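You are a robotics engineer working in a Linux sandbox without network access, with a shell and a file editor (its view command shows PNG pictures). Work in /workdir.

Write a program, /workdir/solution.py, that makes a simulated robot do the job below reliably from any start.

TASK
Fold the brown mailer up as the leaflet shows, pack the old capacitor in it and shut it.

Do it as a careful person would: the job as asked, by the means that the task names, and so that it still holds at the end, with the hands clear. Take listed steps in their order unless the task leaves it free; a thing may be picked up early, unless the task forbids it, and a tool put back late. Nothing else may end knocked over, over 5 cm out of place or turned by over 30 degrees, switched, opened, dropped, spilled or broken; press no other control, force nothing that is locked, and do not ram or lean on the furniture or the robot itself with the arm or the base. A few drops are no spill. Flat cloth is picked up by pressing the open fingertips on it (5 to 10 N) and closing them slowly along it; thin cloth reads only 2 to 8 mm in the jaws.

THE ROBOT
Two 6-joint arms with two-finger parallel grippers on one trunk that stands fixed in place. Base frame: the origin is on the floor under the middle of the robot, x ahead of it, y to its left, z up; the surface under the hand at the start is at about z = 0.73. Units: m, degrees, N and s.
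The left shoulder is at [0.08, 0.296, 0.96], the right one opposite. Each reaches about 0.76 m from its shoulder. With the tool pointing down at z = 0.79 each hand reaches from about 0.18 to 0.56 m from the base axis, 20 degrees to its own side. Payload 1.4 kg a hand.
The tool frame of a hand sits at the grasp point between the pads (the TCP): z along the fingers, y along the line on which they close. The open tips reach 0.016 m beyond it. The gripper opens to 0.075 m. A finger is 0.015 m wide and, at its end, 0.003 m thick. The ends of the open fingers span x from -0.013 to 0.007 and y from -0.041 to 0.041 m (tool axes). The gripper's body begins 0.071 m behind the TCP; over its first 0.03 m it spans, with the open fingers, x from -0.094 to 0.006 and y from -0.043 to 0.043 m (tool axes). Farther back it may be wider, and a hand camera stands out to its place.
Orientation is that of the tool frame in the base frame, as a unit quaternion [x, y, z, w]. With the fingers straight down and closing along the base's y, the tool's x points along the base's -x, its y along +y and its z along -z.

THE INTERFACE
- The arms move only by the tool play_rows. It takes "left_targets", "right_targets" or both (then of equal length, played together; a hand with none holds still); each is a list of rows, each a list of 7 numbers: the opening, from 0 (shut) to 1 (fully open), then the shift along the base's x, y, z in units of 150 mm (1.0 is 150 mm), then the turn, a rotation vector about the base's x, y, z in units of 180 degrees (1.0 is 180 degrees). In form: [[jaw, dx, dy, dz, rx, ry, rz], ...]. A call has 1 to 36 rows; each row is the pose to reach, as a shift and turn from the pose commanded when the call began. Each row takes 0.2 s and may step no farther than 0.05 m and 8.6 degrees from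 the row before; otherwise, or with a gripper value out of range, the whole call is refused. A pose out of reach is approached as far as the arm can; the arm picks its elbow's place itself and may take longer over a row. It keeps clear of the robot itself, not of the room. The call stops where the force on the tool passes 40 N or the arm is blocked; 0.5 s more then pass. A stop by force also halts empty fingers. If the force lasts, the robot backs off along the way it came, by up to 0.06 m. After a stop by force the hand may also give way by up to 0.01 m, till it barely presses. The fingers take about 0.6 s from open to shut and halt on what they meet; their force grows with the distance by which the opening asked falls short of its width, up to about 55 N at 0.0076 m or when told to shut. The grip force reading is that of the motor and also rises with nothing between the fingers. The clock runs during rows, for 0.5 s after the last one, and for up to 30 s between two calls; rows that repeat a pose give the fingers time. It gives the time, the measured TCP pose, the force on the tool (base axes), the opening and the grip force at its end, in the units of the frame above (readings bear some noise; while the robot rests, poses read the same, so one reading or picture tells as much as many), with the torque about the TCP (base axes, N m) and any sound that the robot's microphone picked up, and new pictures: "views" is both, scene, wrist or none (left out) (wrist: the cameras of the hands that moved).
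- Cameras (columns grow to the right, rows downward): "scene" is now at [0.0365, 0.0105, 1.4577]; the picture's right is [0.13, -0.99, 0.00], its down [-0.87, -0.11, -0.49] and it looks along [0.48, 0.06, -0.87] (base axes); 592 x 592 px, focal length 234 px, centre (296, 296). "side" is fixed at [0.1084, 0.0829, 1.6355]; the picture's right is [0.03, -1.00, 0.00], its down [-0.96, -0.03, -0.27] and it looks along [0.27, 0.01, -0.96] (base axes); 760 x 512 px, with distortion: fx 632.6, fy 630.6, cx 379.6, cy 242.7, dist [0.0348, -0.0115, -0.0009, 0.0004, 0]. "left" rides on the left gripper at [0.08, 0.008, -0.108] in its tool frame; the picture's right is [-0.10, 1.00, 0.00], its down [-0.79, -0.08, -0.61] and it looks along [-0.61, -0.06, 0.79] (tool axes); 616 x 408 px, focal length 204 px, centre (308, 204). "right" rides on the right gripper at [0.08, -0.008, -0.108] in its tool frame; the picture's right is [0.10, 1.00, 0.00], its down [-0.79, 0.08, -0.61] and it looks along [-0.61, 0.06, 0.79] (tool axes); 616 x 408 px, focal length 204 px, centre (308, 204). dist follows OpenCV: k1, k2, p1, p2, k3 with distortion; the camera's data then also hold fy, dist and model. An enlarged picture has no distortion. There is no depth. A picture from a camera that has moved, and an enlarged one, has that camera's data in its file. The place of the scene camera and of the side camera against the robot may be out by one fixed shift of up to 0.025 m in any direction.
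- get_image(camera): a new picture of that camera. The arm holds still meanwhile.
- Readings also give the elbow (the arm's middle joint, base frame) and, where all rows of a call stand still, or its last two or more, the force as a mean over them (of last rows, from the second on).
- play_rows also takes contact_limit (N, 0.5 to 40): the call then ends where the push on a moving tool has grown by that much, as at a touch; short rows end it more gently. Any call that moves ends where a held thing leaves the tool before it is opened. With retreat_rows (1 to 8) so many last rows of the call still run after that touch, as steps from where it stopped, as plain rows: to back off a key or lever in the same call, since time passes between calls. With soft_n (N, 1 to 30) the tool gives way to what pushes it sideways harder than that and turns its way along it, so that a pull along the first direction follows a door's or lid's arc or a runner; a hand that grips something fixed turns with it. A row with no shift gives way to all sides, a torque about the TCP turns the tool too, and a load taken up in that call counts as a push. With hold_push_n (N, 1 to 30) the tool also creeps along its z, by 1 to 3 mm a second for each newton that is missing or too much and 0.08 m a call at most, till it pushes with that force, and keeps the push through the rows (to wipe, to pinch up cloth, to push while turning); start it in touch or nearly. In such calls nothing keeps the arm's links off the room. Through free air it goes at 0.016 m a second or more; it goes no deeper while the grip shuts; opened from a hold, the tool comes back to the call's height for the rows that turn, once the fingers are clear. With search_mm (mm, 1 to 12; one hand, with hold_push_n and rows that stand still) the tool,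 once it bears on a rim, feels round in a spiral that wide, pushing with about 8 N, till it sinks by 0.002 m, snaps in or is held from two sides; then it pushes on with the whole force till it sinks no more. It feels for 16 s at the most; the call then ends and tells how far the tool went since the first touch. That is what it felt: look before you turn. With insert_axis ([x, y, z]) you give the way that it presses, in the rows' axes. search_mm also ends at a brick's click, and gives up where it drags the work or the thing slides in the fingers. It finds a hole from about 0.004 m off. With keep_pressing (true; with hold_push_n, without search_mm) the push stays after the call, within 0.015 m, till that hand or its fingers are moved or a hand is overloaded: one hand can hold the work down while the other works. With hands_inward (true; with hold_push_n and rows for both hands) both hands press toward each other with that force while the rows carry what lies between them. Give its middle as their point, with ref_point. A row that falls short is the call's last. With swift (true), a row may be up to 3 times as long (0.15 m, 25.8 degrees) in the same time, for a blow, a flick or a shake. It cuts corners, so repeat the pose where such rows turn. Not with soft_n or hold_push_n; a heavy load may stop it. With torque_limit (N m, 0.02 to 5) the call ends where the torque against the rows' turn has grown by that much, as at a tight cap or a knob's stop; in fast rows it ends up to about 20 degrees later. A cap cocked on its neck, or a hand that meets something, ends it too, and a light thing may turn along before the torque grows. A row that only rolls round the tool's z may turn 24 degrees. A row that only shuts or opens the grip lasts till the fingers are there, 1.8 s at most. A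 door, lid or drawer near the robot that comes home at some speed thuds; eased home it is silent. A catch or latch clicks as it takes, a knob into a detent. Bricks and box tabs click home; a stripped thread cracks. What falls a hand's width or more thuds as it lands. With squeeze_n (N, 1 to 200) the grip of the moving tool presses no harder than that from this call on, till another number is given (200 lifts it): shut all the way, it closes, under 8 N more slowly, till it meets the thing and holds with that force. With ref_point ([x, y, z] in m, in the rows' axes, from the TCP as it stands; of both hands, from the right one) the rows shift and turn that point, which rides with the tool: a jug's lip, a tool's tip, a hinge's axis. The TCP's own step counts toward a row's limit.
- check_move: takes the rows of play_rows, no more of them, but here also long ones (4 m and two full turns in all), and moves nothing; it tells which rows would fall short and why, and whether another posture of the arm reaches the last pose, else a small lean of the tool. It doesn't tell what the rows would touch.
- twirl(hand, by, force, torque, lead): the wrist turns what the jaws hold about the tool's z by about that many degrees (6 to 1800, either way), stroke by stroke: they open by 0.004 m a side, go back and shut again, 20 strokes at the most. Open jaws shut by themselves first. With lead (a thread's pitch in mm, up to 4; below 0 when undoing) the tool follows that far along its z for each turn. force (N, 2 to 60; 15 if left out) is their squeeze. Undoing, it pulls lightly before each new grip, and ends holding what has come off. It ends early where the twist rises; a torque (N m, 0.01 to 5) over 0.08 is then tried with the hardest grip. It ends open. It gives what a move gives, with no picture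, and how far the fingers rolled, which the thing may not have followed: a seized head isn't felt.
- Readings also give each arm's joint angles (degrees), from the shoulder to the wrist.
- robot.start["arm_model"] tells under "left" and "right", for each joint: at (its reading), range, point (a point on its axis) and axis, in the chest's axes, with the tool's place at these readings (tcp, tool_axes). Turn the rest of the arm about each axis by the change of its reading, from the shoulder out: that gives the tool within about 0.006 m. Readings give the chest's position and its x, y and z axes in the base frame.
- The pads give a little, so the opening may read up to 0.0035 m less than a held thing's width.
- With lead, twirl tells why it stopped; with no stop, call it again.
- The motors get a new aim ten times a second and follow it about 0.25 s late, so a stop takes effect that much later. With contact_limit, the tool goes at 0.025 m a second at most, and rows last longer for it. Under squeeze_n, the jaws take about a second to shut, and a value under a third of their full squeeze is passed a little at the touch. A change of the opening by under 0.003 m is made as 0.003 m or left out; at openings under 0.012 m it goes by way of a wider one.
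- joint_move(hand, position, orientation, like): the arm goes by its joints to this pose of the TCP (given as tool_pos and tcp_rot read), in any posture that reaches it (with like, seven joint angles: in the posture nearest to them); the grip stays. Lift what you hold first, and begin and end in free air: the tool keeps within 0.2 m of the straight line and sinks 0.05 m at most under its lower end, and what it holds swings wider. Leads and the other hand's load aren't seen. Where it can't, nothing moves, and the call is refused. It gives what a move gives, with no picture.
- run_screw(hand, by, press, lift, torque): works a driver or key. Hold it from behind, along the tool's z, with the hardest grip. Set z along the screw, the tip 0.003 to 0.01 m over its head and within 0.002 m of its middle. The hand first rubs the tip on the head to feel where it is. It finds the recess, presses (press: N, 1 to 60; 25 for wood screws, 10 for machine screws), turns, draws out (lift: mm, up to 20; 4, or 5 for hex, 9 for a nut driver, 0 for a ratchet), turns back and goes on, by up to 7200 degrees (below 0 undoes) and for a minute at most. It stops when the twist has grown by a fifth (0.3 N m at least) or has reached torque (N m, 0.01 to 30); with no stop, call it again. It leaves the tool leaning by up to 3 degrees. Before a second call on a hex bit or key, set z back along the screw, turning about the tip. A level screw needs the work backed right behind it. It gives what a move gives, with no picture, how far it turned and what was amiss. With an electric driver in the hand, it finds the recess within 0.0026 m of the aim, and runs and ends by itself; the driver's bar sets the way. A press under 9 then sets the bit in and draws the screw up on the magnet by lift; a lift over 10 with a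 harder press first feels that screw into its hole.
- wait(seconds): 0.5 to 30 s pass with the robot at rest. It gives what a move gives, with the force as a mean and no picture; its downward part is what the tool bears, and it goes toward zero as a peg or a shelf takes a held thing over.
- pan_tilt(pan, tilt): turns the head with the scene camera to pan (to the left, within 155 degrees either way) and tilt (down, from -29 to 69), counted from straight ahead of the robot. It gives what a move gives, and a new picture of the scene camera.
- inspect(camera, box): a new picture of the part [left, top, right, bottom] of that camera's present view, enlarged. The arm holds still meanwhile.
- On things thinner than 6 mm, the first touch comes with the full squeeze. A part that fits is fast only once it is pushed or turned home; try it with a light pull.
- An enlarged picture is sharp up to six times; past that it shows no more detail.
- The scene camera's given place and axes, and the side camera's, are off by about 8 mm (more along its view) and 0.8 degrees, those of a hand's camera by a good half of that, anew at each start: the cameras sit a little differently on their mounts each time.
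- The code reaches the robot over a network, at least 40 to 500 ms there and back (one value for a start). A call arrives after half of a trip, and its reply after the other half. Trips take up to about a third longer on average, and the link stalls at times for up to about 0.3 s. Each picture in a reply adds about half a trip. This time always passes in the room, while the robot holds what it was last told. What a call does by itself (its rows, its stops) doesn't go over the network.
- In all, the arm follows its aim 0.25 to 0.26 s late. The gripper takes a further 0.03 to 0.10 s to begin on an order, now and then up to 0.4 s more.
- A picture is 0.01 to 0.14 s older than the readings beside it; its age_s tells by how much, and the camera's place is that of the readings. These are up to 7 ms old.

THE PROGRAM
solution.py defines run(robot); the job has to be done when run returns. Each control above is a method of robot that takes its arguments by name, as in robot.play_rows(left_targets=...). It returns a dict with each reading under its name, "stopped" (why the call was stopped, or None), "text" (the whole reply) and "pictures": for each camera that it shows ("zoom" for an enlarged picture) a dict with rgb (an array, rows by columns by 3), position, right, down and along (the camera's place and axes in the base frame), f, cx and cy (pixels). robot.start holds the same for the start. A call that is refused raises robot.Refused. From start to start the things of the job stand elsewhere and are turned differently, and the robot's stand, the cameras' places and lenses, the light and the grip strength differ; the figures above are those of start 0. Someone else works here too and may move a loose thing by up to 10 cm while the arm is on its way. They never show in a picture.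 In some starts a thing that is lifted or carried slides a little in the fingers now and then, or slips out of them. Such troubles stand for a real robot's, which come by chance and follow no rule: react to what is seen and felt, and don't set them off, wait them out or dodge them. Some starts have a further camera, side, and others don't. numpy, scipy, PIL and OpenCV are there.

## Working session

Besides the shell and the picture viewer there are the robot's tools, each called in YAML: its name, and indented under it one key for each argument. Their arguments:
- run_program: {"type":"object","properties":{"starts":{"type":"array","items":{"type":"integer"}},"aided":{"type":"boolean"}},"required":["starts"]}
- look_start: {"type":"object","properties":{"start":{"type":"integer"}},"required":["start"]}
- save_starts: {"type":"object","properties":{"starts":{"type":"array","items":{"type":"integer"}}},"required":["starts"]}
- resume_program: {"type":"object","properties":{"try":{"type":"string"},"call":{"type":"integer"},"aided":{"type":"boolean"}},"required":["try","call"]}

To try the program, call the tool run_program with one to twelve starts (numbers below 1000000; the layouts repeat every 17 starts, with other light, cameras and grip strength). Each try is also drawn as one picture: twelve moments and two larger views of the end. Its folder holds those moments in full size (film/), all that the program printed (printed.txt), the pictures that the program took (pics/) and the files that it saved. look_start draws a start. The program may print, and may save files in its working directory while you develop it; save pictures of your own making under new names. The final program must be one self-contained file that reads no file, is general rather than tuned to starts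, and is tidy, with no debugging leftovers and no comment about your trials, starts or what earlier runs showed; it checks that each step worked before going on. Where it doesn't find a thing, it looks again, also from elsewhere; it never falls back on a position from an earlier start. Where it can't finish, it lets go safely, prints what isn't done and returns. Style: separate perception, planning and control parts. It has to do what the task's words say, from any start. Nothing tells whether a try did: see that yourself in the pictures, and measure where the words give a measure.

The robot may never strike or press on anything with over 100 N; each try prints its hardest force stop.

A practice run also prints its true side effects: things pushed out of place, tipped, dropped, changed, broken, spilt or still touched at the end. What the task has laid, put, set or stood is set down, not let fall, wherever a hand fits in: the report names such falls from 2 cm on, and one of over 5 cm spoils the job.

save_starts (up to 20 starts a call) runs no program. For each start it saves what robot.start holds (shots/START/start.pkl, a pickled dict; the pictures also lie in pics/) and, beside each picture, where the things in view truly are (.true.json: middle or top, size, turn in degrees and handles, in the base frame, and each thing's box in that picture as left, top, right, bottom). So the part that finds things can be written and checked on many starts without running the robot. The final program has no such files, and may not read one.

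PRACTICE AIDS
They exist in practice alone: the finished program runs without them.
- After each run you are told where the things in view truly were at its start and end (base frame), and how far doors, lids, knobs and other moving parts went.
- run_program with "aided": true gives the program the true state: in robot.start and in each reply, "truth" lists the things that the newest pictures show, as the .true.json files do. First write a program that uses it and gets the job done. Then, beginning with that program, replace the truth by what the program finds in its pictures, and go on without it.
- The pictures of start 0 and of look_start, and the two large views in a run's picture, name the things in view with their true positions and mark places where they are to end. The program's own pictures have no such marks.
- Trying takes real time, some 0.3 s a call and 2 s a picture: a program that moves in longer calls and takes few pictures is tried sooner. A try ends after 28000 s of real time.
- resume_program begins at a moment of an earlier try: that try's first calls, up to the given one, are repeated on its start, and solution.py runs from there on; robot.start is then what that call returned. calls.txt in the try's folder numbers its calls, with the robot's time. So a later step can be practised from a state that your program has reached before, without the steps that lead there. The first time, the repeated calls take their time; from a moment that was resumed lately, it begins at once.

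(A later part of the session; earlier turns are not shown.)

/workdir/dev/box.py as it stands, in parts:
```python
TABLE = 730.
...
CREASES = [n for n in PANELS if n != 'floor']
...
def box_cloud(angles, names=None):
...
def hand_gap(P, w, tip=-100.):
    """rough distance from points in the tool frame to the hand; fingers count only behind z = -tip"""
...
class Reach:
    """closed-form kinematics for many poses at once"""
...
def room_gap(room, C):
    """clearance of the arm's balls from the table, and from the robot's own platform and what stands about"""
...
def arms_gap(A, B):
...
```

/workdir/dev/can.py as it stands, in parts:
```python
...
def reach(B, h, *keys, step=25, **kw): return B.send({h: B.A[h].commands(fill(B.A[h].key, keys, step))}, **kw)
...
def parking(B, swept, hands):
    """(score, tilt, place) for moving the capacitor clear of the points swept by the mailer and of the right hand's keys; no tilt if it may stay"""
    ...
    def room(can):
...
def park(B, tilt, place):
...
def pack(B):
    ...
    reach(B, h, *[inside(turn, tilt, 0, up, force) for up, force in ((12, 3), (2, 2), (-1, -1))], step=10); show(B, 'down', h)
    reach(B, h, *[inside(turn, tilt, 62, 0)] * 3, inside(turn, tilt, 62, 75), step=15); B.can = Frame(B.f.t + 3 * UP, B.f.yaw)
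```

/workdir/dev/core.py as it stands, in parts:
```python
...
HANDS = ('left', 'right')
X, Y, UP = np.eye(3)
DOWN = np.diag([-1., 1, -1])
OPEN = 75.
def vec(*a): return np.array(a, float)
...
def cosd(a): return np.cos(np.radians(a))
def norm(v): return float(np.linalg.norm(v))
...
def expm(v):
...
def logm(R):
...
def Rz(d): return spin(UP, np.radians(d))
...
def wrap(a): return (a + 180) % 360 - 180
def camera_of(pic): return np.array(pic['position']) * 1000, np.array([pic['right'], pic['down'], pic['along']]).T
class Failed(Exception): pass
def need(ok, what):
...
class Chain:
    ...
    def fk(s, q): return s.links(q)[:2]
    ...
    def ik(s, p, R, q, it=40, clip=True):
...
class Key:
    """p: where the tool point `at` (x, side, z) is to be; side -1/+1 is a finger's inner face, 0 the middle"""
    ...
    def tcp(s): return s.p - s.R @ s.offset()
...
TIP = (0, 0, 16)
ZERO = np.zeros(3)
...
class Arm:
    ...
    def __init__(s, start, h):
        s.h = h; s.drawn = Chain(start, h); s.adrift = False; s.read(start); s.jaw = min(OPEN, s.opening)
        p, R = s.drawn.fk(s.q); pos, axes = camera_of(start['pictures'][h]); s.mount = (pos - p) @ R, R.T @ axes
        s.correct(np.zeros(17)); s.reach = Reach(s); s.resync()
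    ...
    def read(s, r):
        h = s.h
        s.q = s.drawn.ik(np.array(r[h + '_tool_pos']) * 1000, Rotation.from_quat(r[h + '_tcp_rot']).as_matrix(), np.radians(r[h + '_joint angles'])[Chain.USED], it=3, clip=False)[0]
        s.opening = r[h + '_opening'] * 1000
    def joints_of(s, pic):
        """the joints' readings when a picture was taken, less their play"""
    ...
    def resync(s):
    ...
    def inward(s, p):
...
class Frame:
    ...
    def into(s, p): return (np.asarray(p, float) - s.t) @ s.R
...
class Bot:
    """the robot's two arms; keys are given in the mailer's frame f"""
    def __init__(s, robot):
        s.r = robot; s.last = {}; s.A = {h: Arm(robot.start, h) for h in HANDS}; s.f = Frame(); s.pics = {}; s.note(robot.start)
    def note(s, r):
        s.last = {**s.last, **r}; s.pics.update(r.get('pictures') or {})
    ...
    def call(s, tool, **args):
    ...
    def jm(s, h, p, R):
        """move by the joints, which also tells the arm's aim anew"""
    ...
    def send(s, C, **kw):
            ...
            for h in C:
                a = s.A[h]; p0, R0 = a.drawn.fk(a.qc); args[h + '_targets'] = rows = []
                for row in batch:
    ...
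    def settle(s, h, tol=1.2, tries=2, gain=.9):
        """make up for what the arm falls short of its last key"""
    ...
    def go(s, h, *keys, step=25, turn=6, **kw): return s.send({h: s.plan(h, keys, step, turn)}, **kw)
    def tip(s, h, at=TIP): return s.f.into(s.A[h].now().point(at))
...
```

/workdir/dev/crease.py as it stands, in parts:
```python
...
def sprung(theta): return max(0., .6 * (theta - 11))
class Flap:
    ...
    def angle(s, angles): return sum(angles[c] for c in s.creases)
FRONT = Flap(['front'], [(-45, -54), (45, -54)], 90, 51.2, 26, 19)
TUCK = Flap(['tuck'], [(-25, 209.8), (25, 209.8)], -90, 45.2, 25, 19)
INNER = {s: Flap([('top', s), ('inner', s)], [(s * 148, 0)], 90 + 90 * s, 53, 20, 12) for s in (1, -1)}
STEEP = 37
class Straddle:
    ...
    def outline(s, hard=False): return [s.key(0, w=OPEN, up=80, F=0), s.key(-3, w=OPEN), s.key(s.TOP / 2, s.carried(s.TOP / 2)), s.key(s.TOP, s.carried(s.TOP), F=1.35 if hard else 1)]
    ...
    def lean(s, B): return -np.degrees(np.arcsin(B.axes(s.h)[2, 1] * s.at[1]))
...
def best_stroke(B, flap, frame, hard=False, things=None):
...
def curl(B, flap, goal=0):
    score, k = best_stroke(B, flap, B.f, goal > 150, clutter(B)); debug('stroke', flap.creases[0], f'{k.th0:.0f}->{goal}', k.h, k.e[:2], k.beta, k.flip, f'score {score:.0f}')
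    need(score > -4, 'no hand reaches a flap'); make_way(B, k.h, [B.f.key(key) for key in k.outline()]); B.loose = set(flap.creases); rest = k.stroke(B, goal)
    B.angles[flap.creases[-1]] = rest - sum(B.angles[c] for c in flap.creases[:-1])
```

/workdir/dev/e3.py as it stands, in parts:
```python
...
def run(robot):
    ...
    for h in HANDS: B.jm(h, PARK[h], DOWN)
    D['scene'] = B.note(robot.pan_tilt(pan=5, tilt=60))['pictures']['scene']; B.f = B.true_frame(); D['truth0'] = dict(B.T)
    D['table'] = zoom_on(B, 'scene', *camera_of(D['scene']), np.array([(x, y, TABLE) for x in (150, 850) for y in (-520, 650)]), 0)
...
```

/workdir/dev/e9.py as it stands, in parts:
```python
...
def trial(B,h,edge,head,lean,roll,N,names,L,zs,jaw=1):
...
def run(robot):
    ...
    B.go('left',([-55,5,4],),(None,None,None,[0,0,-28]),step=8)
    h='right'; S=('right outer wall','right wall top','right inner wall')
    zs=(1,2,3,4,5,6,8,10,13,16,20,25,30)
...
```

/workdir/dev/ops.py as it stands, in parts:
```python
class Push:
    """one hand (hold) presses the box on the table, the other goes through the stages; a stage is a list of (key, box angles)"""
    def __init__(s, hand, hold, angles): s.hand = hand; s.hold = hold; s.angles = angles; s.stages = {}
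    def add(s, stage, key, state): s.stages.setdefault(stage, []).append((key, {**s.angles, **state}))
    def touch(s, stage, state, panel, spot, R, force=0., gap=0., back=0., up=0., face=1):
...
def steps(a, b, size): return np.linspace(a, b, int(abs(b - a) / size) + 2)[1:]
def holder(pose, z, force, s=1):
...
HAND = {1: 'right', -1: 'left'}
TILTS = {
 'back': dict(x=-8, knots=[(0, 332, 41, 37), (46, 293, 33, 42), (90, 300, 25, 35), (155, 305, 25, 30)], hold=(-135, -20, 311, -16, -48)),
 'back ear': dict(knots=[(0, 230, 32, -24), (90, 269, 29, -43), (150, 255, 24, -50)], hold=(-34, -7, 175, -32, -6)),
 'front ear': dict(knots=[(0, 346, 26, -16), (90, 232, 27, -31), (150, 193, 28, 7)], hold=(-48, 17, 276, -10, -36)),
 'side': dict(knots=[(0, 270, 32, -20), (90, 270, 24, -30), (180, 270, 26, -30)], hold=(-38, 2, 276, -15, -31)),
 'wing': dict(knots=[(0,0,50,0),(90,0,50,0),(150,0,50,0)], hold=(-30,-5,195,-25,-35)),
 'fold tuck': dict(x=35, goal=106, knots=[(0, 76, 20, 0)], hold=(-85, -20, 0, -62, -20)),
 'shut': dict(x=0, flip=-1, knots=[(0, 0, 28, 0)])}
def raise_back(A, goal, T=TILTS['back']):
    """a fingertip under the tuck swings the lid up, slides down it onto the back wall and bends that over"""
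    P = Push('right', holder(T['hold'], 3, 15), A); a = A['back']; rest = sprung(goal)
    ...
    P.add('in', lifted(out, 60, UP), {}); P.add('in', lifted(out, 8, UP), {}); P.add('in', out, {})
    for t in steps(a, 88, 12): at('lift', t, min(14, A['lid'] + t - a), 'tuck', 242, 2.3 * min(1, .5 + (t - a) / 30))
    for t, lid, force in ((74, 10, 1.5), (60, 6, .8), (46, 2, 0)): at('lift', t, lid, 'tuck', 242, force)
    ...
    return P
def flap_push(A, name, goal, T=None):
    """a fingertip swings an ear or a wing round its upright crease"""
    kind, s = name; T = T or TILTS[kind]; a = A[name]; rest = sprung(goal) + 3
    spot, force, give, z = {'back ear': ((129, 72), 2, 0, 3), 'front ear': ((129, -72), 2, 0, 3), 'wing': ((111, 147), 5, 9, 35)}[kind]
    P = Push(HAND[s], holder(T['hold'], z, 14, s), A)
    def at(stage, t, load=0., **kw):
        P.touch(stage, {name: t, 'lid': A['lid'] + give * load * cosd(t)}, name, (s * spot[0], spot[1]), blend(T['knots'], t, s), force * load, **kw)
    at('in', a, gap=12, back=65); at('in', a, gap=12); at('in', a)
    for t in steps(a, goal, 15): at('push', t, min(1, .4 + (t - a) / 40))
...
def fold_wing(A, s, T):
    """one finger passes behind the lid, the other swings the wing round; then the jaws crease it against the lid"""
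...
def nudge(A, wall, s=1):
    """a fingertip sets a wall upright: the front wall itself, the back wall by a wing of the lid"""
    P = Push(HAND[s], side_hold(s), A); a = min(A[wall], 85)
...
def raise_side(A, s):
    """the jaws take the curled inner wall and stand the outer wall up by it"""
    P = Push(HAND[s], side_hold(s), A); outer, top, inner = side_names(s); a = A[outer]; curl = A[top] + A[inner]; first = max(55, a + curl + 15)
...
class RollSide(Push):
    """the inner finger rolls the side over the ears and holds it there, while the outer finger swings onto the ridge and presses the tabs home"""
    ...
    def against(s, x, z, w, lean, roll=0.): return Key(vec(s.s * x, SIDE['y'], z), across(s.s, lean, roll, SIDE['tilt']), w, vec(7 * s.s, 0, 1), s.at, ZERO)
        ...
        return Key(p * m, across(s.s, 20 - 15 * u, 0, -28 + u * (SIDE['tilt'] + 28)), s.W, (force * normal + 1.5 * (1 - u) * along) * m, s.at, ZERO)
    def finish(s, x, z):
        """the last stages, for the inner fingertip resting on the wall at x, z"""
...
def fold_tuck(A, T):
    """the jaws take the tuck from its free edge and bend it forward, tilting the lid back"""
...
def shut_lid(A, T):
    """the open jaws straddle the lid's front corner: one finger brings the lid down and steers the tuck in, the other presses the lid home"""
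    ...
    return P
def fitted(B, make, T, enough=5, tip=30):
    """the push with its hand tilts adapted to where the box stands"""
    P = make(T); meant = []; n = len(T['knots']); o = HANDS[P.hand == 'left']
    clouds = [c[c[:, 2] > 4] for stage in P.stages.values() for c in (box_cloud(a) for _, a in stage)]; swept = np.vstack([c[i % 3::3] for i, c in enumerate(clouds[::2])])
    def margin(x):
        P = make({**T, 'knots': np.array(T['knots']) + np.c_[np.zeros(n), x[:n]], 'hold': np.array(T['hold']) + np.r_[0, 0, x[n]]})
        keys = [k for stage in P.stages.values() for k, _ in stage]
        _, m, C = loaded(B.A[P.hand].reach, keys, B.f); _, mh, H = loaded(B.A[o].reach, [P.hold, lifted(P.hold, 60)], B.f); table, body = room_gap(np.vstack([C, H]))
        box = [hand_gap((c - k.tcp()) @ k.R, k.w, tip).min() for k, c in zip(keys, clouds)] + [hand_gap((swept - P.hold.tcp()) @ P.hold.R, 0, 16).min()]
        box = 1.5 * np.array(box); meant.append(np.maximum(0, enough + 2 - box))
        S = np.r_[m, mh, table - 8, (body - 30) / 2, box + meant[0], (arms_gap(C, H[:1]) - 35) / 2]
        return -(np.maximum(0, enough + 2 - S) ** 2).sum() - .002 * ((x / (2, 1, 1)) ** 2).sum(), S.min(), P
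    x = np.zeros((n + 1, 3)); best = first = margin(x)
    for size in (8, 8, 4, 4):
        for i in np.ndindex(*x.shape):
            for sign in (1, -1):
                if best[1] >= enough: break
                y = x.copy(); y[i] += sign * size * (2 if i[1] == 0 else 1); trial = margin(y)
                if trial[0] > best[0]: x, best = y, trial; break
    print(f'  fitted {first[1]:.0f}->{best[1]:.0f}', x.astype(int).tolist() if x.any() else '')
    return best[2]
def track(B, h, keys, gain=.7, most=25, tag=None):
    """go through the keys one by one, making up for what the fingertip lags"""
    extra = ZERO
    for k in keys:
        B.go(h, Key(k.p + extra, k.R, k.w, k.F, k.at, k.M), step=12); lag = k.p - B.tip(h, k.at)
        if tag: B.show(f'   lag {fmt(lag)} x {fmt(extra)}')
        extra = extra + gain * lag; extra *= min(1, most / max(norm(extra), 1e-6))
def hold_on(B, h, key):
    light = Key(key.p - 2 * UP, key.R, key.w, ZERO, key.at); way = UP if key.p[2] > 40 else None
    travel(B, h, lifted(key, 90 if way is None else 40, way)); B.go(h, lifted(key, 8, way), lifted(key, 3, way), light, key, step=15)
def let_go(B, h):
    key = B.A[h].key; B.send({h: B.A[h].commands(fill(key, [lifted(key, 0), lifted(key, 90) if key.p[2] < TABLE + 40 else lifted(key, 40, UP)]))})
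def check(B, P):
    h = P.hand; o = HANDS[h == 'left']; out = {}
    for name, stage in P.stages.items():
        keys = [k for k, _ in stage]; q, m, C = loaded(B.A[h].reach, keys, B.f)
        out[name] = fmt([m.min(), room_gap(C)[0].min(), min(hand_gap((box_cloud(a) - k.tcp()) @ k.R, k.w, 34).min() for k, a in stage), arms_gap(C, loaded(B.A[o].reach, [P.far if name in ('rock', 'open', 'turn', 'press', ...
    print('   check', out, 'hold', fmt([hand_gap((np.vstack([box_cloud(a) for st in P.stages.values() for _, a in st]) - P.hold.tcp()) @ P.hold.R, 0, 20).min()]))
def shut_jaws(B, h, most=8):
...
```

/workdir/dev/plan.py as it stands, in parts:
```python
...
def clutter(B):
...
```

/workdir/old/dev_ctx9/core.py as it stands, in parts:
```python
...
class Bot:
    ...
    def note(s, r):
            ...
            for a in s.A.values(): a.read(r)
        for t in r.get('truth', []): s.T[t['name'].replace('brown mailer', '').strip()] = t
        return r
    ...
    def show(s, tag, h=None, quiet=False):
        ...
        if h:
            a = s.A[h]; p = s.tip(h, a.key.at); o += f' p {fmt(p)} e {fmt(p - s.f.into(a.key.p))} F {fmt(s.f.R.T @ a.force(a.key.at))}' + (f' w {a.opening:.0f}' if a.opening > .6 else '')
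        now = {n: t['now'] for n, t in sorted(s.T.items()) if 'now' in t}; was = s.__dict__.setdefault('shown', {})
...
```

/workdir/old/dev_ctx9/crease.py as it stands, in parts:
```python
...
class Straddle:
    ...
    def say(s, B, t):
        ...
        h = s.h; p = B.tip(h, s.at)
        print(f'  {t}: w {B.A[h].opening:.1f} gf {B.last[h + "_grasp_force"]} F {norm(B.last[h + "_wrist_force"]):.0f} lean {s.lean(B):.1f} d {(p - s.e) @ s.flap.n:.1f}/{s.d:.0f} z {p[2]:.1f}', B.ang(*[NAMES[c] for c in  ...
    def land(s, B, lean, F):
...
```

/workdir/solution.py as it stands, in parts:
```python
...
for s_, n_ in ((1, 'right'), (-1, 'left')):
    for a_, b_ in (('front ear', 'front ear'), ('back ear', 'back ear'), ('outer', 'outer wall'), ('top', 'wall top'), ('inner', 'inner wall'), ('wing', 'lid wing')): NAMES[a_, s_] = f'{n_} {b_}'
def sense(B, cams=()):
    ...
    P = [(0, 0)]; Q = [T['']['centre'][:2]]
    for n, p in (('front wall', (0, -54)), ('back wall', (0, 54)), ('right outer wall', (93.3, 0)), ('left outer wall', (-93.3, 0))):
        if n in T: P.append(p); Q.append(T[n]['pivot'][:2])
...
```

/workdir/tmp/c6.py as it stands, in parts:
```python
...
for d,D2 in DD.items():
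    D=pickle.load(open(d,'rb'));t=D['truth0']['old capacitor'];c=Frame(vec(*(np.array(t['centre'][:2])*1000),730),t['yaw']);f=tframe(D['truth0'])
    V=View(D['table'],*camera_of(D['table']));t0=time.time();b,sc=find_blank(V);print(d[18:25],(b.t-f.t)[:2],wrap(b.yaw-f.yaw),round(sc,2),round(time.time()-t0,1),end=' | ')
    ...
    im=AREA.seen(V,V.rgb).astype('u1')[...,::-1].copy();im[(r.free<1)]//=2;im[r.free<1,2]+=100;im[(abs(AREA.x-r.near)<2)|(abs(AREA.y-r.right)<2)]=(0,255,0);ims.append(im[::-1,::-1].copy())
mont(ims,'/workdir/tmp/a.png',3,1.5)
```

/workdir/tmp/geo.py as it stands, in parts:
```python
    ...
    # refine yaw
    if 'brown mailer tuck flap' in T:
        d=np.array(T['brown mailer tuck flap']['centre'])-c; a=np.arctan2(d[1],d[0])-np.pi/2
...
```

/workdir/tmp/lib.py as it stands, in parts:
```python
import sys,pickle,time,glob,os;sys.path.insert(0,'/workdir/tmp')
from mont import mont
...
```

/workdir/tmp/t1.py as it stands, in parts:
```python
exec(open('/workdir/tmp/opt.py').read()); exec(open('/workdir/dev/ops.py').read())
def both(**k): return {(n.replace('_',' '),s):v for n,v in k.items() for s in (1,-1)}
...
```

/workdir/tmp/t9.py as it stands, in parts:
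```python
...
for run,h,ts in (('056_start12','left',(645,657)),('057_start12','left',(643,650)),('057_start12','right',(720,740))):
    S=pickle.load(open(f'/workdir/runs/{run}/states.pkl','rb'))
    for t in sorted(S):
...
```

```bash
cd /workdir && cp dev/ops.py old/ops_ctx10.py && cat > dev/calib.py <<'E'
def look(B, camera, P, margin=25):
    """an enlarged picture of the points P"""
    arm = B.A.get(camera); lens = B.pics[camera]; pos, axes = arm.camera(arm.q) if arm else B.head; size = lens['rgb'].shape[1::-1]
    d = (P - pos) @ axes; uv = d[:, :2] / np.maximum(d[:, 2:], 20) * lens['f'] + (lens['cx'], lens['cy'])
    low = np.clip(uv.min(0) - margin, 0, np.subtract(size, 60)); box = np.r_[low, np.clip(uv.max(0) + margin, low + 60, size)]
    pic = B.call('inspect', camera=camera, box=box.astype(int).tolist())['pictures']['zoom']; q = arm and arm.joints_of(pic)
    view = View(pic, *(arm.camera(q) if arm else B.head)); view.joints = q; debug_keep(view, camera, pic); return view
def look_at_table(B): return look(B, 'scene', np.array([(x, y, TABLE) for x in (150, 850) for y in (-520, 650)]), 0)
ERRORS = vec(.5, .4, .4, 2.5, 2, 2.5, 12, 6, 6, .5, .7, 4, 4, 4, .4, .4, .4)
def fit_arms(B, blank, views):
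    """correct both arms so that their cameras are where the views, placed against the blank, were taken; gives the blank's true place"""
    upright = {h: B.A[h].drawn.ik(vec(400, 150 * SIDES[h], 800), DOWN, B.A[h].q)[0] for h in HANDS}
    def place(x): return Frame(blank.t + (*x[:2], 0), blank.yaw + x[2])
    def misfit(x):
        out = [x[:3] / BLANK_SPREAD]
        for (h, a), errors in zip(B.A.items(), x[3:].reshape(2, -1)):
            a.correct(errors); tip = (TIP - a.mount[0]) @ a.mount[1]; out += [errors / ERRORS, (a.K.fk(upright[h] + a.off)[0] - a.drawn.fk(upright[h])[0]) / 5]
            for view in views[h]:
                pos, axes = a.camera(view.joints)
                out += [(pos + axes @ tip - place(x).out(blank.into(view.pos + view.axes @ tip))) / .6, np.degrees(logm(axes @ (Rz(x[2]) @ view.axes).T)) / .2]
        return np.concatenate(out)
    x = least_squares(misfit, np.zeros(37), loss='soft_l1', f_scale=2.5, x_scale=np.r_[BLANK_SPREAD, ERRORS, ERRORS], diff_step=None, max_nfev=25).x; left = misfit(x)
    debug('arms', f'rms {left.std():.2f} max {abs(left).max():.1f}', x[:3].round(1), x[3:].reshape(2, -1)[:, :9].round(1).tolist())
    for a in B.A.values(): a.reach = Reach(a); a.resync(); a.adrift = True
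    need(left.std() < 2, 'the hand cameras do not agree on the mailer'); return place(x)
BLANK_SPREAD = vec(25, 25, 2)
def spot_things(B):
    """find the flat blank, the capacitor and the free part of the table with the head's camera"""
    for pan, tilt in ((5, 60), (15, 54), (-8, 56)):
        B.head = camera_of(B.call('pan_tilt', pan=pan, tilt=tilt)['pictures']['scene']); table = look_at_table(B); B.f, match = find_blank(table)
        if match < .5: continue
        debug_fix(B); view = look(B, 'scene', B.f.out(RIM[0]), 15)
        if place_camera(view, B.f) < .5: continue
        table.pos, table.axes = B.head = view.pos, view.axes; B.can = find_can(table)
        if B.can: B.room = survey_room(table, B.f, B.can); return table
    raise Failed('the flat mailer or the capacitor is not to be seen')
def calibrate(B):
    """learn where the hands truly are, from their cameras' pictures of the flat blank"""
    for h in HANDS: B.jm(h, ASIDE[h].p, ASIDE[h].R)
    table = spot_things(B); views = {h: [] for h in HANDS}
    for h in HANDS:
        for key in calibration_poses(B, h, 7):
            move(B, h, key); B.call('wait', seconds=.5); view = look(B, h, B.f.out(RIM[0]), 30)
            if place_camera(view, B.f) > .5: views[h].append(view)
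        move(B, h, ASIDE[h]); debug(h, len(views[h]), 'views'); need(len(views[h]) >= 4, f'the {h} camera does not see the mailer')
    again = look(B, 'scene', B.f.out(RIM[0]), 15); need(place_camera(again, B.f) > .5 and norm((B.f.t - again.pos) @ again.axes - (B.f.t - table.pos) @ table.axes) < 4, 'the mailer was moved')
    blank = fit_arms(B, B.f, views); table.pos, table.axes = B.head = blank.out(B.f.into(table.pos)), Rz(blank.yaw - B.f.yaw) @ table.axes
    B.can = Frame(blank.out(B.f.into(B.can.t)), B.can.yaw + blank.yaw - B.f.yaw); B.f = blank; B.room = survey_room(table, B.f, B.can); B.stations = stations(B)
    debug('room', B.room.near, B.room.right, [(f.t[:2].round().tolist(), f.yaw) for f in B.stations])
def can_from_hand(B):
    B.call('wait', seconds=.5); return find_can(look(B, 'right', B.can.out(CAN * (1.8, 3, 1)), 10), B.can.t[2], B.can.t)
E
python3 - <<'E'
import re
s=open('/workdir/dev/ops.py').read()
head=s[:s.index('def fitted')]
head=head.replace('''    def __init__(s, hand, hold, angles): s.hand = hand; s.hold = hold; s.angles = angles; s.stages = {}
''','''    SQUEEZE = {'pinch': 30, 'squeeze': 50, 'clamp': 25, 'bend': 30}
    def __init__(s, hand, hold, angles): s.hand = hand; s.other = HANDS[hand == 'left']; s.hold = hold; s.angles = angles; s.stages = {}
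    def keys(s, stage=None): return [key for name in ([stage] if stage else s.stages) for key, _ in s.stages[name]]
    def play(s, B, stage):
        squeeze = {'squeeze_n': s.SQUEEZE[stage]} if stage in s.SQUEEZE else {}
        for keys in [[key] for key in s.keys(stage)] if stage in ('press', 'crease') else [s.keys(stage)]:
            heard = B.go(s.hand, *keys, step=12, **squeeze); show(B, '   ' + stage, s.hand)
            if 'click' in heard and stage == 'press' and s.hold: break
        if stage == 'pinch': shut_jaws(B, s.hand)
        if stage in ('in', 'push', 'shift'): B.settle(s.hand)
''')
head=head.replace("""    def finish(s, x, z):""","""    def play(s, B, stage):
        if stage == 'rock': let_go(B, s.other); hold_on(B, s.other, s.far)
        if stage == 'turn':
            up = 37
            for _ in range(4):
                z = B.tip(s.hand, s.at)[2]
                if z > 33.5: break
                up += 39 - z; B.go(s.hand, s.against(85, up, 50, -16)); show(B, '   up', s.hand)
            p = B.tip(s.hand, s.at); s.finish(abs(p[0]), p[2])
        super().play(B, stage)
    def finish(s, x, z):""")
head=head.replace(""" 'wing': dict(knots=[(0,0,50,0),(90,0,50,0),(150,0,50,0)], hold=(-30,-5,195,-25,-35)),""",""" 'wing': dict(knots=[(0, 0, 50, 0), (90, 0, 50, 0), (150, 0, 50, 0)], hold=(0, 0, 195, -30, -30)),""")
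head=head.replace('''def flap_push(A, name, goal, T=None):
    """a fingertip swings an ear or a wing round its upright crease"""
    kind, s = name; T = T or TILTS[kind]; a = A[name]; rest = sprung(goal) + 3
    spot, force, give, z = {'back ear': ((129, 72), 2, 0, 3), 'front ear': ((129, -72), 2, 0, 3), 'wing': ((111, 147), 5, 9, 35)}[kind]
    P = Push(HAND[s], holder(T['hold'], z, 14, s), A)
    def at(stage, t, load=0., **kw):
        P.touch(stage, {name: t, 'lid': A['lid'] + give * load * cosd(t)}, name, (s * spot[0], spot[1]), blend(T['knots'], t, s), force * load, **kw)
''','''def fold_ear(A, name, T, goal=152):
    """a fingertip swings an ear round its upright crease"""
    kind, s = name; a = A[name]; rest = sprung(goal) + 3; P = Push(HAND[s], holder(T['hold'], 3, 14, s), A)
    def at(stage, t, load=0., **kw): P.touch(stage, {name: t}, name, (s * 129, 72 if kind == 'back ear' else -72), blend(T['knots'], t, s), 2 * load, **kw)
''')
head=head.replace("def raise_back(A, goal, T=TILTS['back']):","def raise_back(A, T, goal=164):")
head=head.replace("""    for t in steps(a, 88, 12): at('lift',""","""    for t in steps(min(a, 76), 88, 12): at('lift',""")
head=head.replace(" 'side': dict(knots=[(0, 270, 32, -20), (90, 270, 24, -30), (180, 270, 26, -30)], hold=(-38, 2, 276, -15, -31)),\n","")
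tail='''def fitted(B, make, T, enough=5, tip=30):
    """the push with its hand tilts adapted to where the box stands"""
    P = make(T); meant = []; n = len(T['knots']); things = clutter(B) if not B.packed else ()
    clouds = [c[c[:, 2] > 4] for stage in P.stages.values() for c in (box_cloud(a) for _, a in stage)]; swept = np.vstack([c[i % 3::3] for i, c in enumerate(clouds[::2])])
    def margin(x):
        P = make({**T, 'knots': np.array(T['knots']) + np.c_[np.zeros(n), x[:n]], 'hold': np.array(T['hold']) + np.r_[0, 0, x[n]]}); keys = P.keys()
        _, m, C = loaded(B.A[P.hand].reach, keys, B.f); _, mh, H = loaded(B.A[P.other].reach, [P.hold, lifted(P.hold, 60)], B.f); table, body = room_gap(B.room, np.vstack([C, H]))
        box = [hand_gap((c - k.tcp()) @ k.R, k.w, tip).min(initial=99) for k, c in zip(keys, clouds)] + [hand_gap((swept - P.hold.tcp()) @ P.hold.R, 0, 16).min()]
        box = 1.5 * np.array(box); meant.append(np.maximum(0, enough + 2 - box))
        S = np.r_[m, mh, table - 8, (body - 30) / 2, box + meant[0], (arms_gap(C, H[:1]) - 35) / 2]
        return -(np.maximum(0, enough + 2 - S) ** 2).sum() - .002 * ((x / (2, 1, 1)) ** 2).sum(), S.min(), P
    x = np.zeros((n + 1, 3)); best = first = margin(x)
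    for size in (8, 8, 4, 4):
        for i in np.ndindex(*x.shape):
            for sign in (1, -1):
                if best[1] >= enough: break
                y = x.copy(); y[i] += sign * size * (2 if i[1] == 0 else 1); trial = margin(y)
                if trial[0] > best[0]: x, best = y, trial; break
    debug(f'  fitted {first[1]:.0f}->{best[1]:.0f}', x.astype(int).tolist() if x.any() else '')
    return best[2]
def hold_on(B, h, key):
    light = Key(key.p - 2 * UP, key.R, key.w, ZERO, key.at); way = UP if key.p[2] > 40 else None
    travel(B, h, lifted(key, 90 if way is None else 40, way)); B.go(h, lifted(key, 8, way), lifted(key, 3, way), light, key, step=15); show(B, '   hold', h)
def let_go(B, h):
    key = B.A[h].key; reach(B, h, lifted(key, 0), lifted(key, 90) if key.p[2] < TABLE + 40 else lifted(key, 40, UP))
def shut_jaws(B, h, most=8):
    for _ in range(5):
        if B.A[h].opening < most: return
        B.call('wait', seconds=.5)
def perform(B, P):
    debug_check(B, P); last = P.stages['out'][-1][1]; B.busy = P.hand
    B.loose = {name for stage in P.stages.values() for _, angles in stage for name in angles if abs(angles[name] - P.angles[name]) > 1}
    if P.hold: hold_on(B, P.other, P.hold)
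    else: make_way(B, P.hand, [B.f.key(key) for key in P.keys()])
    travel(B, P.hand, P.keys('in')[0])
    for stage in sorted(P.stages, key=lambda name: name != 'in'): P.play(B, stage)
    B.angles = dict(last); home(B, P.hand)
    if P.hold: let_go(B, P.other)
'''
open('/workdir/dev/ops.py','w').write(head+tail)
s=open('/workdir/dev/core.py').read()
s=s.replace("s.f = Frame(); s.pics = {}; s.note(robot.start)","""s.f = Frame(); s.pics = {}; s.note(robot.start)
        s.angles = dict.fromkeys(CREASES, 0.); s.loose = set(); s.can = None; s.packed = False; s.room = Room(); s.lookouts = {}; s.head = s.stations = None; s.busy = 'right'""")
open('/workdir/dev/core.py','w').write(s)
s=open('/workdir/dev/crease.py').read()
s=s.replace("B.loose = set(flap.creases); rest","B.loose = set(flap.creases); B.busy = k.h; rest")
open('/workdir/dev/crease.py','w').write(s)
s=open('/workdir/dev/can.py').read()
s=s.replace("B.can = Frame(B.f.t + 3 * UP, B.f.yaw)","B.can = Frame(B.f.out((0, -2, 3)), B.f.yaw); B.packed = True")
open('/workdir/dev/can.py','w').write(s)
E
cat > dev/job.py <<'E'
def is_at(B, goal, mm, degrees): return norm(B.f.t - goal.t) < mm and abs(wrap(B.f.yaw - goal.yaw)) < degrees
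def uncurled(B): return [flap for flap in INNER.values() if flap.angle(B.angles) < 12]
def route_of_mailer(B):
    """the stations that the mailer has yet to go to"""
    curling, walls, rest = B.stations
    if B.angles['back'] > 80 or any(B.angles[ear] > 40 for ear in EARS): return [rest]
    later = [flap for flap in uncurled(B) if best_stroke(B, flap, B.f, things=clutter(B))[0] < (-2 if is_at(B, curling, 40, 15) else 6)]
    return [walls, rest] if all(best_stroke(B, flap, walls)[0] >= 3 for flap in later) else [curling, walls, rest]
def clear_the_way(B):
    """the step that takes the capacitor out of the way of the mailer and the right hand, if it is in it"""
    goals = route_of_mailer(B); first = [] if is_at(B, goals[0], 30, 10) else plan_slide(B, B.f, goals[0], ())[3] or []
    frames = [B.f] + first + goals + [f for a, b in zip(goals, goals[1:]) for f in ways_between(a, b)[0][1]]; up = {**B.angles, 'front': 90, 'back': 90}; P = outline(B.angles)
    keys = [goals[-1].key(k) for k in raise_side(up, 1).keys('in')]
    if len(goals) > 1: keys += [goals[-2].key(k) for k in raise_back(B.angles, TILTS['back']).keys()[:8]]
    score, tilt, place = parking(B, np.vstack([f.out(P) for f in frames]), keys); debug('parking', round(score)); B.cleared = B.can if score < -8 or not tilt else place
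    if tilt and score >= -8: return 'moving the capacitor aside', lambda: park(B, tilt, place)
def bring(B, goal):
    """the next step in sliding the mailer to a station"""
    score, flap, frames, _ = plan_slide(B, B.f, goal, () if B.packed else clutter(B)); debug('bring', goal.t[:2], goal.yaw, round(score)); need(flap, 'the mailer cannot be slid to where the hands reach it')
    if flap.angle(B.angles) < STEEP: return 'curling a flap', lambda: curl(B, flap)
    return 'sliding the mailer', lambda: slide(B, flap, frames)
def push(B, make, T=None, **kw): return lambda: perform(B, fitted(B, make, T, **kw) if T else make())
def wall_step(B):
    """the next step in raising the front and back walls"""
    A = B.angles
    if A['back'] > 86: return None
    if not B.cleared or norm(B.cleared.t - B.can.t) > 20:
        if step := clear_the_way(B): return step
    goal = route_of_mailer(B)[0]; there = is_at(B, goal, 28, 9)
    for flap in uncurled(B):
        if best_stroke(B, flap, B.f, things=clutter(B))[0] >= (-3 if there else 6): return 'curling a flap', lambda: curl(B, flap)
    if not there and A['back'] < 40: return bring(B, goal)
    if A['front'] < 86 and A['back'] < 40: return 'raising the front wall', lambda: curl(B, FRONT, 140 if A['front'] < 66 else 155)
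    if A['tuck'] < 15 and A['back'] < 20: return 'curling a flap', lambda: curl(B, TUCK)
    return 'raising the back wall', push(B, lambda T: raise_back(A, T), TILTS['back'])
EARS = [(kind, s) for s in (-1, 1) for kind in ('back ear', 'front ear')]
def locked(A, s): return A['top', s] > 75 and A['outer', s] > 82
def side_step(B):
    """the next step in folding in the ears and rolling the sides over them"""
    A = B.angles; todo = [s for s in (1, -1) if not locked(A, s)]
    if not is_at(B, B.stations[2], 20, 6) and all(A['outer', s] < 30 for s in todo): return bring(B, B.stations[2])
    if not todo: return None
    for ear in EARS:
        if A[ear] < 72 and A['outer', ear[1]] < 30: return 'folding the ears', push(B, lambda T: fold_ear(A, ear, T), TILTS[ear[0]])
    for wall in ('front', 'back'):
        if A[wall] < 86 and len(todo) == 2 and B.tries['setting the walls upright'] < 5: return 'setting the walls upright', push(B, lambda: nudge(A, wall))
    s = todo[0]
    if A['outer', s] < 30: return 'raising the sides', push(B, lambda: raise_side(A, s))
    return 'rolling the sides', push(B, lambda: RollSide(A, s))
def lid_step(B):
    """the next step in packing the capacitor and shutting the lid"""
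    A = B.angles
    if not B.packed: return 'packing the capacitor', lambda: pack(B)
    if A['lid'] > 86: return None
    x, y, _ = B.f.into(B.can.t)
    for s in (-1, 1):
        if A['wing', s] < 80 and A['lid'] < 30: return 'folding the wings', push(B, lambda T: fold_wing(A, s, T), {**TILTS['wing'], 'hold': (s * x, y) + TILTS['wing']['hold'][2:]})
    if A['tuck'] < 48 and A['lid'] < 30: return 'folding the tuck flap', push(B, lambda T: fold_tuck(A, T), TILTS['fold tuck'], tip=48)
    return 'shutting the lid', push(B, lambda: shut_lid(A, TILTS['shut']))
TRIES = {'curling a flap': 14, 'sliding the mailer': 10, 'raising the front wall': 8, 'folding the ears': 9, 'setting the walls upright': 6, 'rolling the sides': 6, 'folding the wings': 5}
def back_off(B):
    """let go of whatever the hands hold or press, and draw them back"""
    for h in sorted(HANDS, key=lambda h: h != B.busy):
        a = B.A[h]; key = a.now(); w = min(OPEN, a.opening + 14 * (a.opening > 1.5))
        if key.p[2] > TABLE + 200: continue
        for way in (UP - key.R[:, 2], UP, a.inward(key.p)):
            try: reach(B, h, *[free_key(key.p + d * way / norm(way), key.R, w) for d in (0, 1, 70)], step=12); break
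            except Failed as why: debug('  backing off:', why)
        a.adrift = True
def work(B, phase):
    while step := phase(B):
        what, act = step; B.tries[what] += 1; need(B.tries[what] <= TRIES.get(what, 4), what); debug_step(B, what)
        try: act()
        except Failed as why: debug('FAILED', why); back_off(B)
        sense(B)
def run(robot):
    B = debug_bot(robot); B.tries = Counter(); B.cleared = None
    try:
        if not B.stations: calibrate(B)
        sense(B)
        for phase in (wall_step, side_step, lid_step)[B.phase:]: work(B, phase); B.phase += 1
    except Failed as why:
        print('Not done:', why)
    finally: debug_end(B)
E
cat > dev/dbg.py <<'E'
import pickle, time, traceback
np.set_printoptions(precision=1, suppress=True, linewidth=200)
NAMES = {'front': 'front wall', 'back': 'back wall', 'lid': 'lid', 'tuck': 'tuck flap'}
for s_, n_ in ((1, 'right'), (-1, 'left')):
    for a_, b_ in (('front ear', 'front ear'), ('back ear', 'back ear'), ('outer', 'outer wall'), ('top', 'wall top'), ('inner', 'inner wall'), ('wing', 'lid wing')): NAMES[a_, s_] = f'{n_} {b_}'
SHORT = {k: ''.join(w[0] for w in n.split()) for k, n in NAMES.items()}
class DBG: log = None; T = {}; fresh = {}; shown = {}; calls = 0; data = []; states = {}; t0 = time.time(); step = ''; B = None; map = Frame(); kept = []
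def debug(*a):
    DBG.log = DBG.log or open('log.txt', 'w'); print(*a, file=DBG.log, flush=True)
def fmt(v, n=0): return ','.join(f'{round(float(x), n) + 0:.{n}f}' for x in v)
_note = Bot.note
def note(s, r):
    DBG.calls += 1
    if 'truth' in r: T = {t['name'].replace('brown mailer', '').strip(): t for t in r['truth']}; DBG.T.update(T); DBG.fresh.update(T); DBG.latest = T
    return _note(s, r)
Bot.note = note
def true_frame(T):
    P = [(0, 0)] * ('' in T); Q = [T['']['centre'][:2]] if '' in T else []
    for n, p in (('front wall', (0, -54)), ('back wall', (0, 54)), ('right outer wall', (93.3, 0)), ('left outer wall', (-93.3, 0))):
        if n in T: P.append(p); Q.append(T[n]['pivot'][:2])
    if len(P) < 3: t = DBG.T['']; return Frame(vec(*(np.array(t['centre'][:2]) * 1000), TABLE), t['yaw'])
    P = np.array(P, float); Q = np.array(Q) * 1000; p, q = P - P.mean(0), Q - Q.mean(0)
    yaw = np.degrees(np.arctan2((p[:, 0] * q[:, 1] - p[:, 1] * q[:, 0]).sum(), (p * q).sum()))
    if '' in T: yaw = T['']['yaw'] + np.clip(wrap(yaw - T['']['yaw']), -.5, .5)
    return Frame(vec(*(Q.mean(0) - Rz(yaw)[:2, :2] @ P.mean(0)), TABLE), yaw)
def true_can():
    t = DBG.T['old capacitor']; f = Frame(vec(*(np.array(t['centre'][:2]) * 1000), t['foot_top_z'][0] * 1000), t['yaw']); return Frame(f.out((-6, 0, 0)), f.yaw)
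def debug_fix(B):
    if DBG.T: B.f = true_frame(DBG.T); BLANK_SPREAD[:] = .3, .3, .15
def debug_keep(view, camera, pic): DBG.kept = DBG.kept[-5:] + [dict(camera=camera, pos=view.pos, axes=view.axes, f=pic['f'], cx=pic['cx'], cy=pic['cy'], png=cv2.imencode('.png', pic['rgb'])[1])]
def changes():
    now = {k: DBG.T[n]['now'] for k, n in NAMES.items() if n in DBG.T}; o = ' '.join(f'{SHORT[k]}={a:.0f}' for k, a in now.items() if abs(a - DBG.shown.get(k, 0)) > 1.5)
    DBG.shown.update({k: a for k, a in now.items() if abs(a - DBG.shown.get(k, 0)) > 1.5}); return o
def show(B, tag, h=None):
    o = tag
    if h:
        a = B.A[h]; p = B.tip(h, a.key.at); o += f' p {fmt(p)} e {fmt(p - B.f.into(a.key.p))} F {fmt(B.f.R.T @ a.force(a.key.at))}' + (f' w {a.opening:.0f}' if a.opening > .6 else '')
    if DBG.T:
        o += ' | ' + changes(); t = DBG.T['']; d = B.f.into(np.array(t['centre']) * 1000); dy = wrap(t['yaw'] - B.f.yaw)
        if norm(d[:2]) > 1.8 or abs(dy) > 1.5 or t['tilt'] > 1: o += f" box {fmt(d)} y{dy:.0f} t{t['tilt']}"
    debug(o + f" @{B.last['time_s']:.0f}")
def say(s, B, t):
    h = s.h; p = B.tip(h, s.at)
    debug(f'    {t}: w {B.A[h].opening:.1f} gf {B.last[h + "_grasp_force"]} lean {s.lean(B):.1f} d {(p - s.e) @ s.flap.n:.1f}/{s.d:.0f} z {p[2]:.1f}', changes())
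def debug_check(B, P):
    out = {}
    for name in P.stages:
        q, m, C = loaded(B.A[P.hand].reach, P.keys(name), B.f); hold = P.far if name in ('rock', 'open', 'turn', 'press', 'out') and hasattr(P, 'far') else P.hold
        table, body = room_gap(B.room, C); v = [m.min(), table.min(), body.min() - 30]
        if hold: _, mh, H = loaded(B.A[P.other].reach, [hold, lifted(hold, 40, UP)], B.f); v += [mh.min(), arms_gap(C, H[:1]).min() - 30]
        if min(v) < 3: out[name] = fmt(v)
    if out: debug('  tight', out)
def debug_step(B, what): DBG.step = what; DBG.before = dict(B.angles), (B.f.t, B.f.yaw); debug(f'## {what} call {DBG.calls} @{B.last["time_s"]:.0f}')
def plain(f): return f and (f.t, f.yaw)
def save_state(B):
    DBG.states[round(B.last['time_s'], 1)] = dict(errors={h: a.errors for h, a in B.A.items()}, head=B.head, room=B.room.__dict__, f=plain(B.f), can=plain(B.can), angles=dict(B.angles), packed=B.packed, phase=B.phase, scene=B.pics['scene'],
        A={h: (a.qc, a.goal, a.slip, dict(a.key.__dict__), a.jaw, a.adrift) for h, a in B.A.items()}, T=dict(DBG.T))
    pickle.dump(dict(start=DBG.start, states=DBG.states), open('states.pkl', 'wb'))
_correct = Arm.correct
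def correct(s, errors): s.errors = np.array(errors); _correct(s, errors)
Arm.correct = correct
def debug_bot(robot):
    if robot.start['time_s'] < 1: DBG.start = dict(robot.start); B = Bot(robot); B.phase = 0; return B
    now = robot.start; D = pickle.load(open(f"/workdir/runs/{open('/workdir/resume.txt').read().strip()}/states.pkl", 'rb')); S = D['states'][min(D['states'], key=lambda k: abs(k - now['time_s']))]
    robot.start = DBG.start = D['start']; B = Bot(robot); DBG.T.update(S['T']); B.call('wait', seconds=.5); B.pics['scene'] = S['scene']; B.head = S['head']; B.room.__dict__.update(S['room'])
    B.f = Frame(*S['f']); B.can = Frame(*S['can']); B.angles = S['angles']; B.packed = S['packed']; B.phase = S['phase']; B.stations = stations(B)
    for h, a in B.A.items():
        a.correct(S['errors'][h]); a.reach = Reach(a); a.qc, a.goal, a.slip, k, a.jaw, a.adrift = S['A'][h]; a.key = Key(); a.key.__dict__.update(k)
    return B
def debug_end(B):
    debug(traceback.format_exc()[-1500:] if __import__('sys').exc_info()[0] else 'end'); print(f"t {B.last['time_s']:.0f} real {time.time() - DBG.t0:.0f}", dict(B.tries).values(), ' '.join(f'{SHORT[k]}={a:.0f}' for k, a in B.angles.items()))
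def log_sense(B, prior):
    fresh = DBG.fresh; truth = dict(f=plain(true_frame(fresh)), tilt=DBG.T['']['tilt'], angles={k: DBG.T[n]['now'] for k, n in NAMES.items() if n in fresh}, can=plain(true_can())) if DBG.T else None
    with open('data.pkl', 'ab') as out:
        pickle.dump(dict(step=DBG.step, before=getattr(DBG, 'before', None), prior=prior, truth=truth, views=DBG.kept[-3:], time=B.last['time_s'], got=(plain(B.f), dict(B.angles)),
            hands={h: (a.now().p, a.now().R, a.opening, arm_balls(a)[0]) for h, a in B.A.items()}), out)
    save_state(B); debug(f'   = {fmt(B.f.t[:2])} yaw {B.f.yaw:.1f} can {fmt(B.can.t)} {B.can.yaw:.0f}', ' '.join(f'{SHORT[k]}={a:.0f}' for k, a in B.angles.items() if abs(a) > 2), f'call {DBG.calls}')
E
cat > dev/truesense.py <<'E'
def sense(B):
    home(B, B.busy); home(B); DBG.fresh.clear(); B.call('wait', seconds=.5)
    prior = dict(f=plain(B.f), angles=dict(B.angles), loose=set(B.loose), can=plain(B.can), packed=B.packed)
    P = B.f.out(np.vstack([box_cloud(B.angles)[::9], box_cloud({**B.angles, **dict.fromkeys(B.loose, 20)})[::9]]))
    for camera in ('left', 'right', 'scene'): look(B, camera, P)
    T = DBG.fresh; B.f = true_frame(T); B.angles = {k: T[n]['now'] if n in T else B.angles[k] for k, n in NAMES.items()}
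    if 'back wall' not in T and 'lid' in T: p = B.f.into(np.array(T['lid']['pivot']) * 1000); B.angles['back'] = np.degrees(np.arctan2(p[2] - 1.5, p[1] - 54))
    B.can = true_can(); B.packed = norm(B.can.t - B.f.t) < 50; B.loose = set(); log_sense(B, prior)
E
cat > tmp/dry.py <<'E'
# dry run of the job against a perfect fake robot: tmp/dry.py start...
from lib import *
import json, io
load(*'core box see survey plan crease slide push can ops calib job dbg'.split())
LAY={0:(.35,.159,-133,.317,-.072),1:(.527,.273,144,.43,-.101),2:(.372,.198,178,.529,-.173)}
class Fake:
    class Refused(Exception): pass
    def __init__(s,st):
        s.start=st; s.K={h:Chain(st,h) for h in HANDS}; s.q={h:np.radians(st[h+'_joint angles'])[Chain.USED] for h in HANDS}; s.t=0; s.w=dict(left=.075,right=.075); s.thing=0
    def rep(s):
        r=dict(text='click',stopped=None,time_s=s.t); s.t+=.7
        for h in HANDS:
            p,R=s.K[h].fk(s.q[h]); r[h+'_tool_pos']=p/1000; r[h+'_tcp_rot']=Rotation.from_matrix(R).as_quat(); r[h+'_joint angles']=np.insert(np.degrees(s.q[h]),2,0); r[h+'_opening']=max(s.w[h],.0518 if h=='right' and ('capac' in DBG.step) else .003); r[h+'_grasp_force']=0
        return r
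    def joint_move(s,hand,position,orientation,like):
        s.q[hand]=s.K[hand].ik(np.array(position)*1000,Rotation.from_quat(orientation).as_matrix(),np.radians(like)[Chain.USED])[0]; s.t+=2; return s.rep()
    def play_rows(s,**k):
        for h in HANDS:
            p0,R0=s.K[h].fk(s.q[h])
            for row in k.get(h+'_targets',[]):
                row=np.array(row); s.t+=.2; s.w[h]=row[0]*.075; s.q[h],e=s.K[h].ik(p0+row[1:4]*150,expm(row[4:]*np.pi)@R0,s.q[h])
                if e>1: debug('LIMIT',h,np.degrees(s.q[h]).round())
        return s.rep()
    def __getattr__(s,n): return lambda **k:s.rep()
def show(*a): pass
def say(*a): pass
def can_from_hand(B): return B.can
def sense(B):
    home(B,B.busy); home(B)
    if 'sliding' in DBG.step: B.f=Frame(B.f.t+np.r_[rng.normal(0,6,2),0],B.f.yaw+rng.normal(0,2))
    elif B.phase==1: B.f=Frame(B.f.t+np.r_[rng.normal(0,1.5,2),0],B.f.yaw+rng.normal(-.7,1))
    A=B.angles
    if 'curling' in DBG.step or 'front wall' in DBG.step:
        for flap in list(INNER.values())+[FRONT,TUCK]:
            if flap.creases[-1] in B.loose: A[flap.creases[-1]]-=4*(flap.angle(A)<40)
    if 'lid' in DBG.step: A['lid']=91
    B.loose=set(); debug(f'   = {fmt(B.f.t[:2])} yaw {B.f.yaw:.1f} can {fmt(B.can.t)}', ' '.join(f'{SHORT[k]}={a:.0f}' for k, a in B.angles.items() if abs(a) > 2))
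def calibrate(B):
    for h in HANDS:
        e=rng.normal(0,1,17)*vec(.2,.2,.2,2,1.5,2,0,3,3,.3,.3,3,3,3,.3,.3,.3); e[6]=3.9*e[3]; a=B.A[h]; a.correct(e); a.reach=Reach(a); a.resync(); B.jm(h,ASIDE[h].p,ASIDE[h].R)
    T={t['name'].replace('brown mailer','').strip():t for f in glob.glob(f'/workdir/shots/{sid}/pics/*.true.json') for t in json.load(open(f))['things']}
    DBG.T.update(T); B.f=true_frame(T); B.can=true_can(); DBG.T.clear()
    pic=B.r.start['pictures']['scene']; V=View(pic,*camera_of(pic)); near,right,leaf=ROOMS[sid]
    B.room=Room(near,right,(AREA.x>leaf)&(AREA.y>-100)); B.stations=stations(B); debug('room',near,right,[(f.t[:2].round().tolist(), f.yaw) for f in B.stations])
    for h in HANDS:
        for key in calibration_poses(B,h,7): move(B,h,key)
        move(B,h,ASIDE[h])
ROOMS=pickle.load(open('/workdir/tmp/rooms.pkl','rb'))
os.chdir('/workdir/tmp')
for sid in map(int,sys.argv[1:]):
    rng=np.random.default_rng(sid); DBG.log=open(f'/workdir/tmp/dry{sid}.txt','w'); DBG.t0=time.time(); DBG.step=''; print(sid,end=' ',flush=True)
    try: run(Fake(pickle.load(open(f'/workdir/shots/{sid}/start.pkl','rb'))))
    except Exception: print(traceback.format_exc()[-900:])
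E
cat > tmp/r1.py <<'E'
from lib import *
import json
load(*'core box see survey plan crease slide push can ops calib job dbg'.split());R={};ims=[]
for sid in range(17):
    st=pickle.load(open(f'/workdir/shots/{sid}/start.pkl','rb'));DBG.T.clear()
    DBG.T.update({t['name'].replace('brown mailer','').strip():t for f in glob.glob(f'/workdir/shots/{sid}/pics/*.true.json') for t in json.load(open(f))['things']})
    f=true_frame(DBG.T);c=true_can();pic=st['pictures']['scene'];V=View(pic,*camera_of(pic));sh=place_camera(V,f,(8,8,6,5,3,3));r=survey_room(V,f,c)
    im=AREA.seen(V,V.rgb).astype('u1')[...,::-1].copy();im[(abs(AREA.x-r.near)<2)|(abs(AREA.y-r.right)<2)]=(0,255,0);ims.append(im[::-1,::-1].copy())
    R[sid]=(r.near,r.right,r.near+430);print(sid,round(sh,2),r.near,r.right,[k for k in DBG.T if 'now' not in DBG.T[k]])
mont(ims,'/workdir/tmp/a.png',5,.8);pickle.dump(R,open('/workdir/tmp/rooms.pkl','wb'))
E
cd tmp && python3 r1.py
```

```text
0 0.85 192 -398 ['', 'old capacitor', 'inside']
1 0.92 300 -346 ['', 'old capacitor', 'inside']
2 0.84 200 -446 ['', 'old capacitor', 'inside']
3 0.71 252 -346 ['', 'old capacitor', 'inside']
4 0.7 252 -298 ['', 'old capacitor', 'inside']
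5 0.87 304 -298 ['', 'old capacitor', 'inside']
6 0.76 300 -398 ['', 'old capacitor', 'inside']
7 0.93 200 -398 ['', 'old capacitor', 'inside']
8 0.8 252 -174 ['', 'old capacitor', 'inside']
9 0.77 200 -398 ['', 'old capacitor', 'inside']
10 0.85 304 -346 ['', 'old capacitor', 'inside']
11 0.99 300 -210 ['', 'old capacitor', 'inside']
12 0.78 252 -454 ['', 'old capacitor', 'inside']
13 0.82 300 -346 ['', 'old capacitor', 'inside']
14 0.91 204 -182 ['', 'old capacitor', 'inside']
15 0.89 200 -450 ['', 'old capacitor', 'inside']
16 0.82 300 -170 ['', 'old capacitor', 'inside']
```

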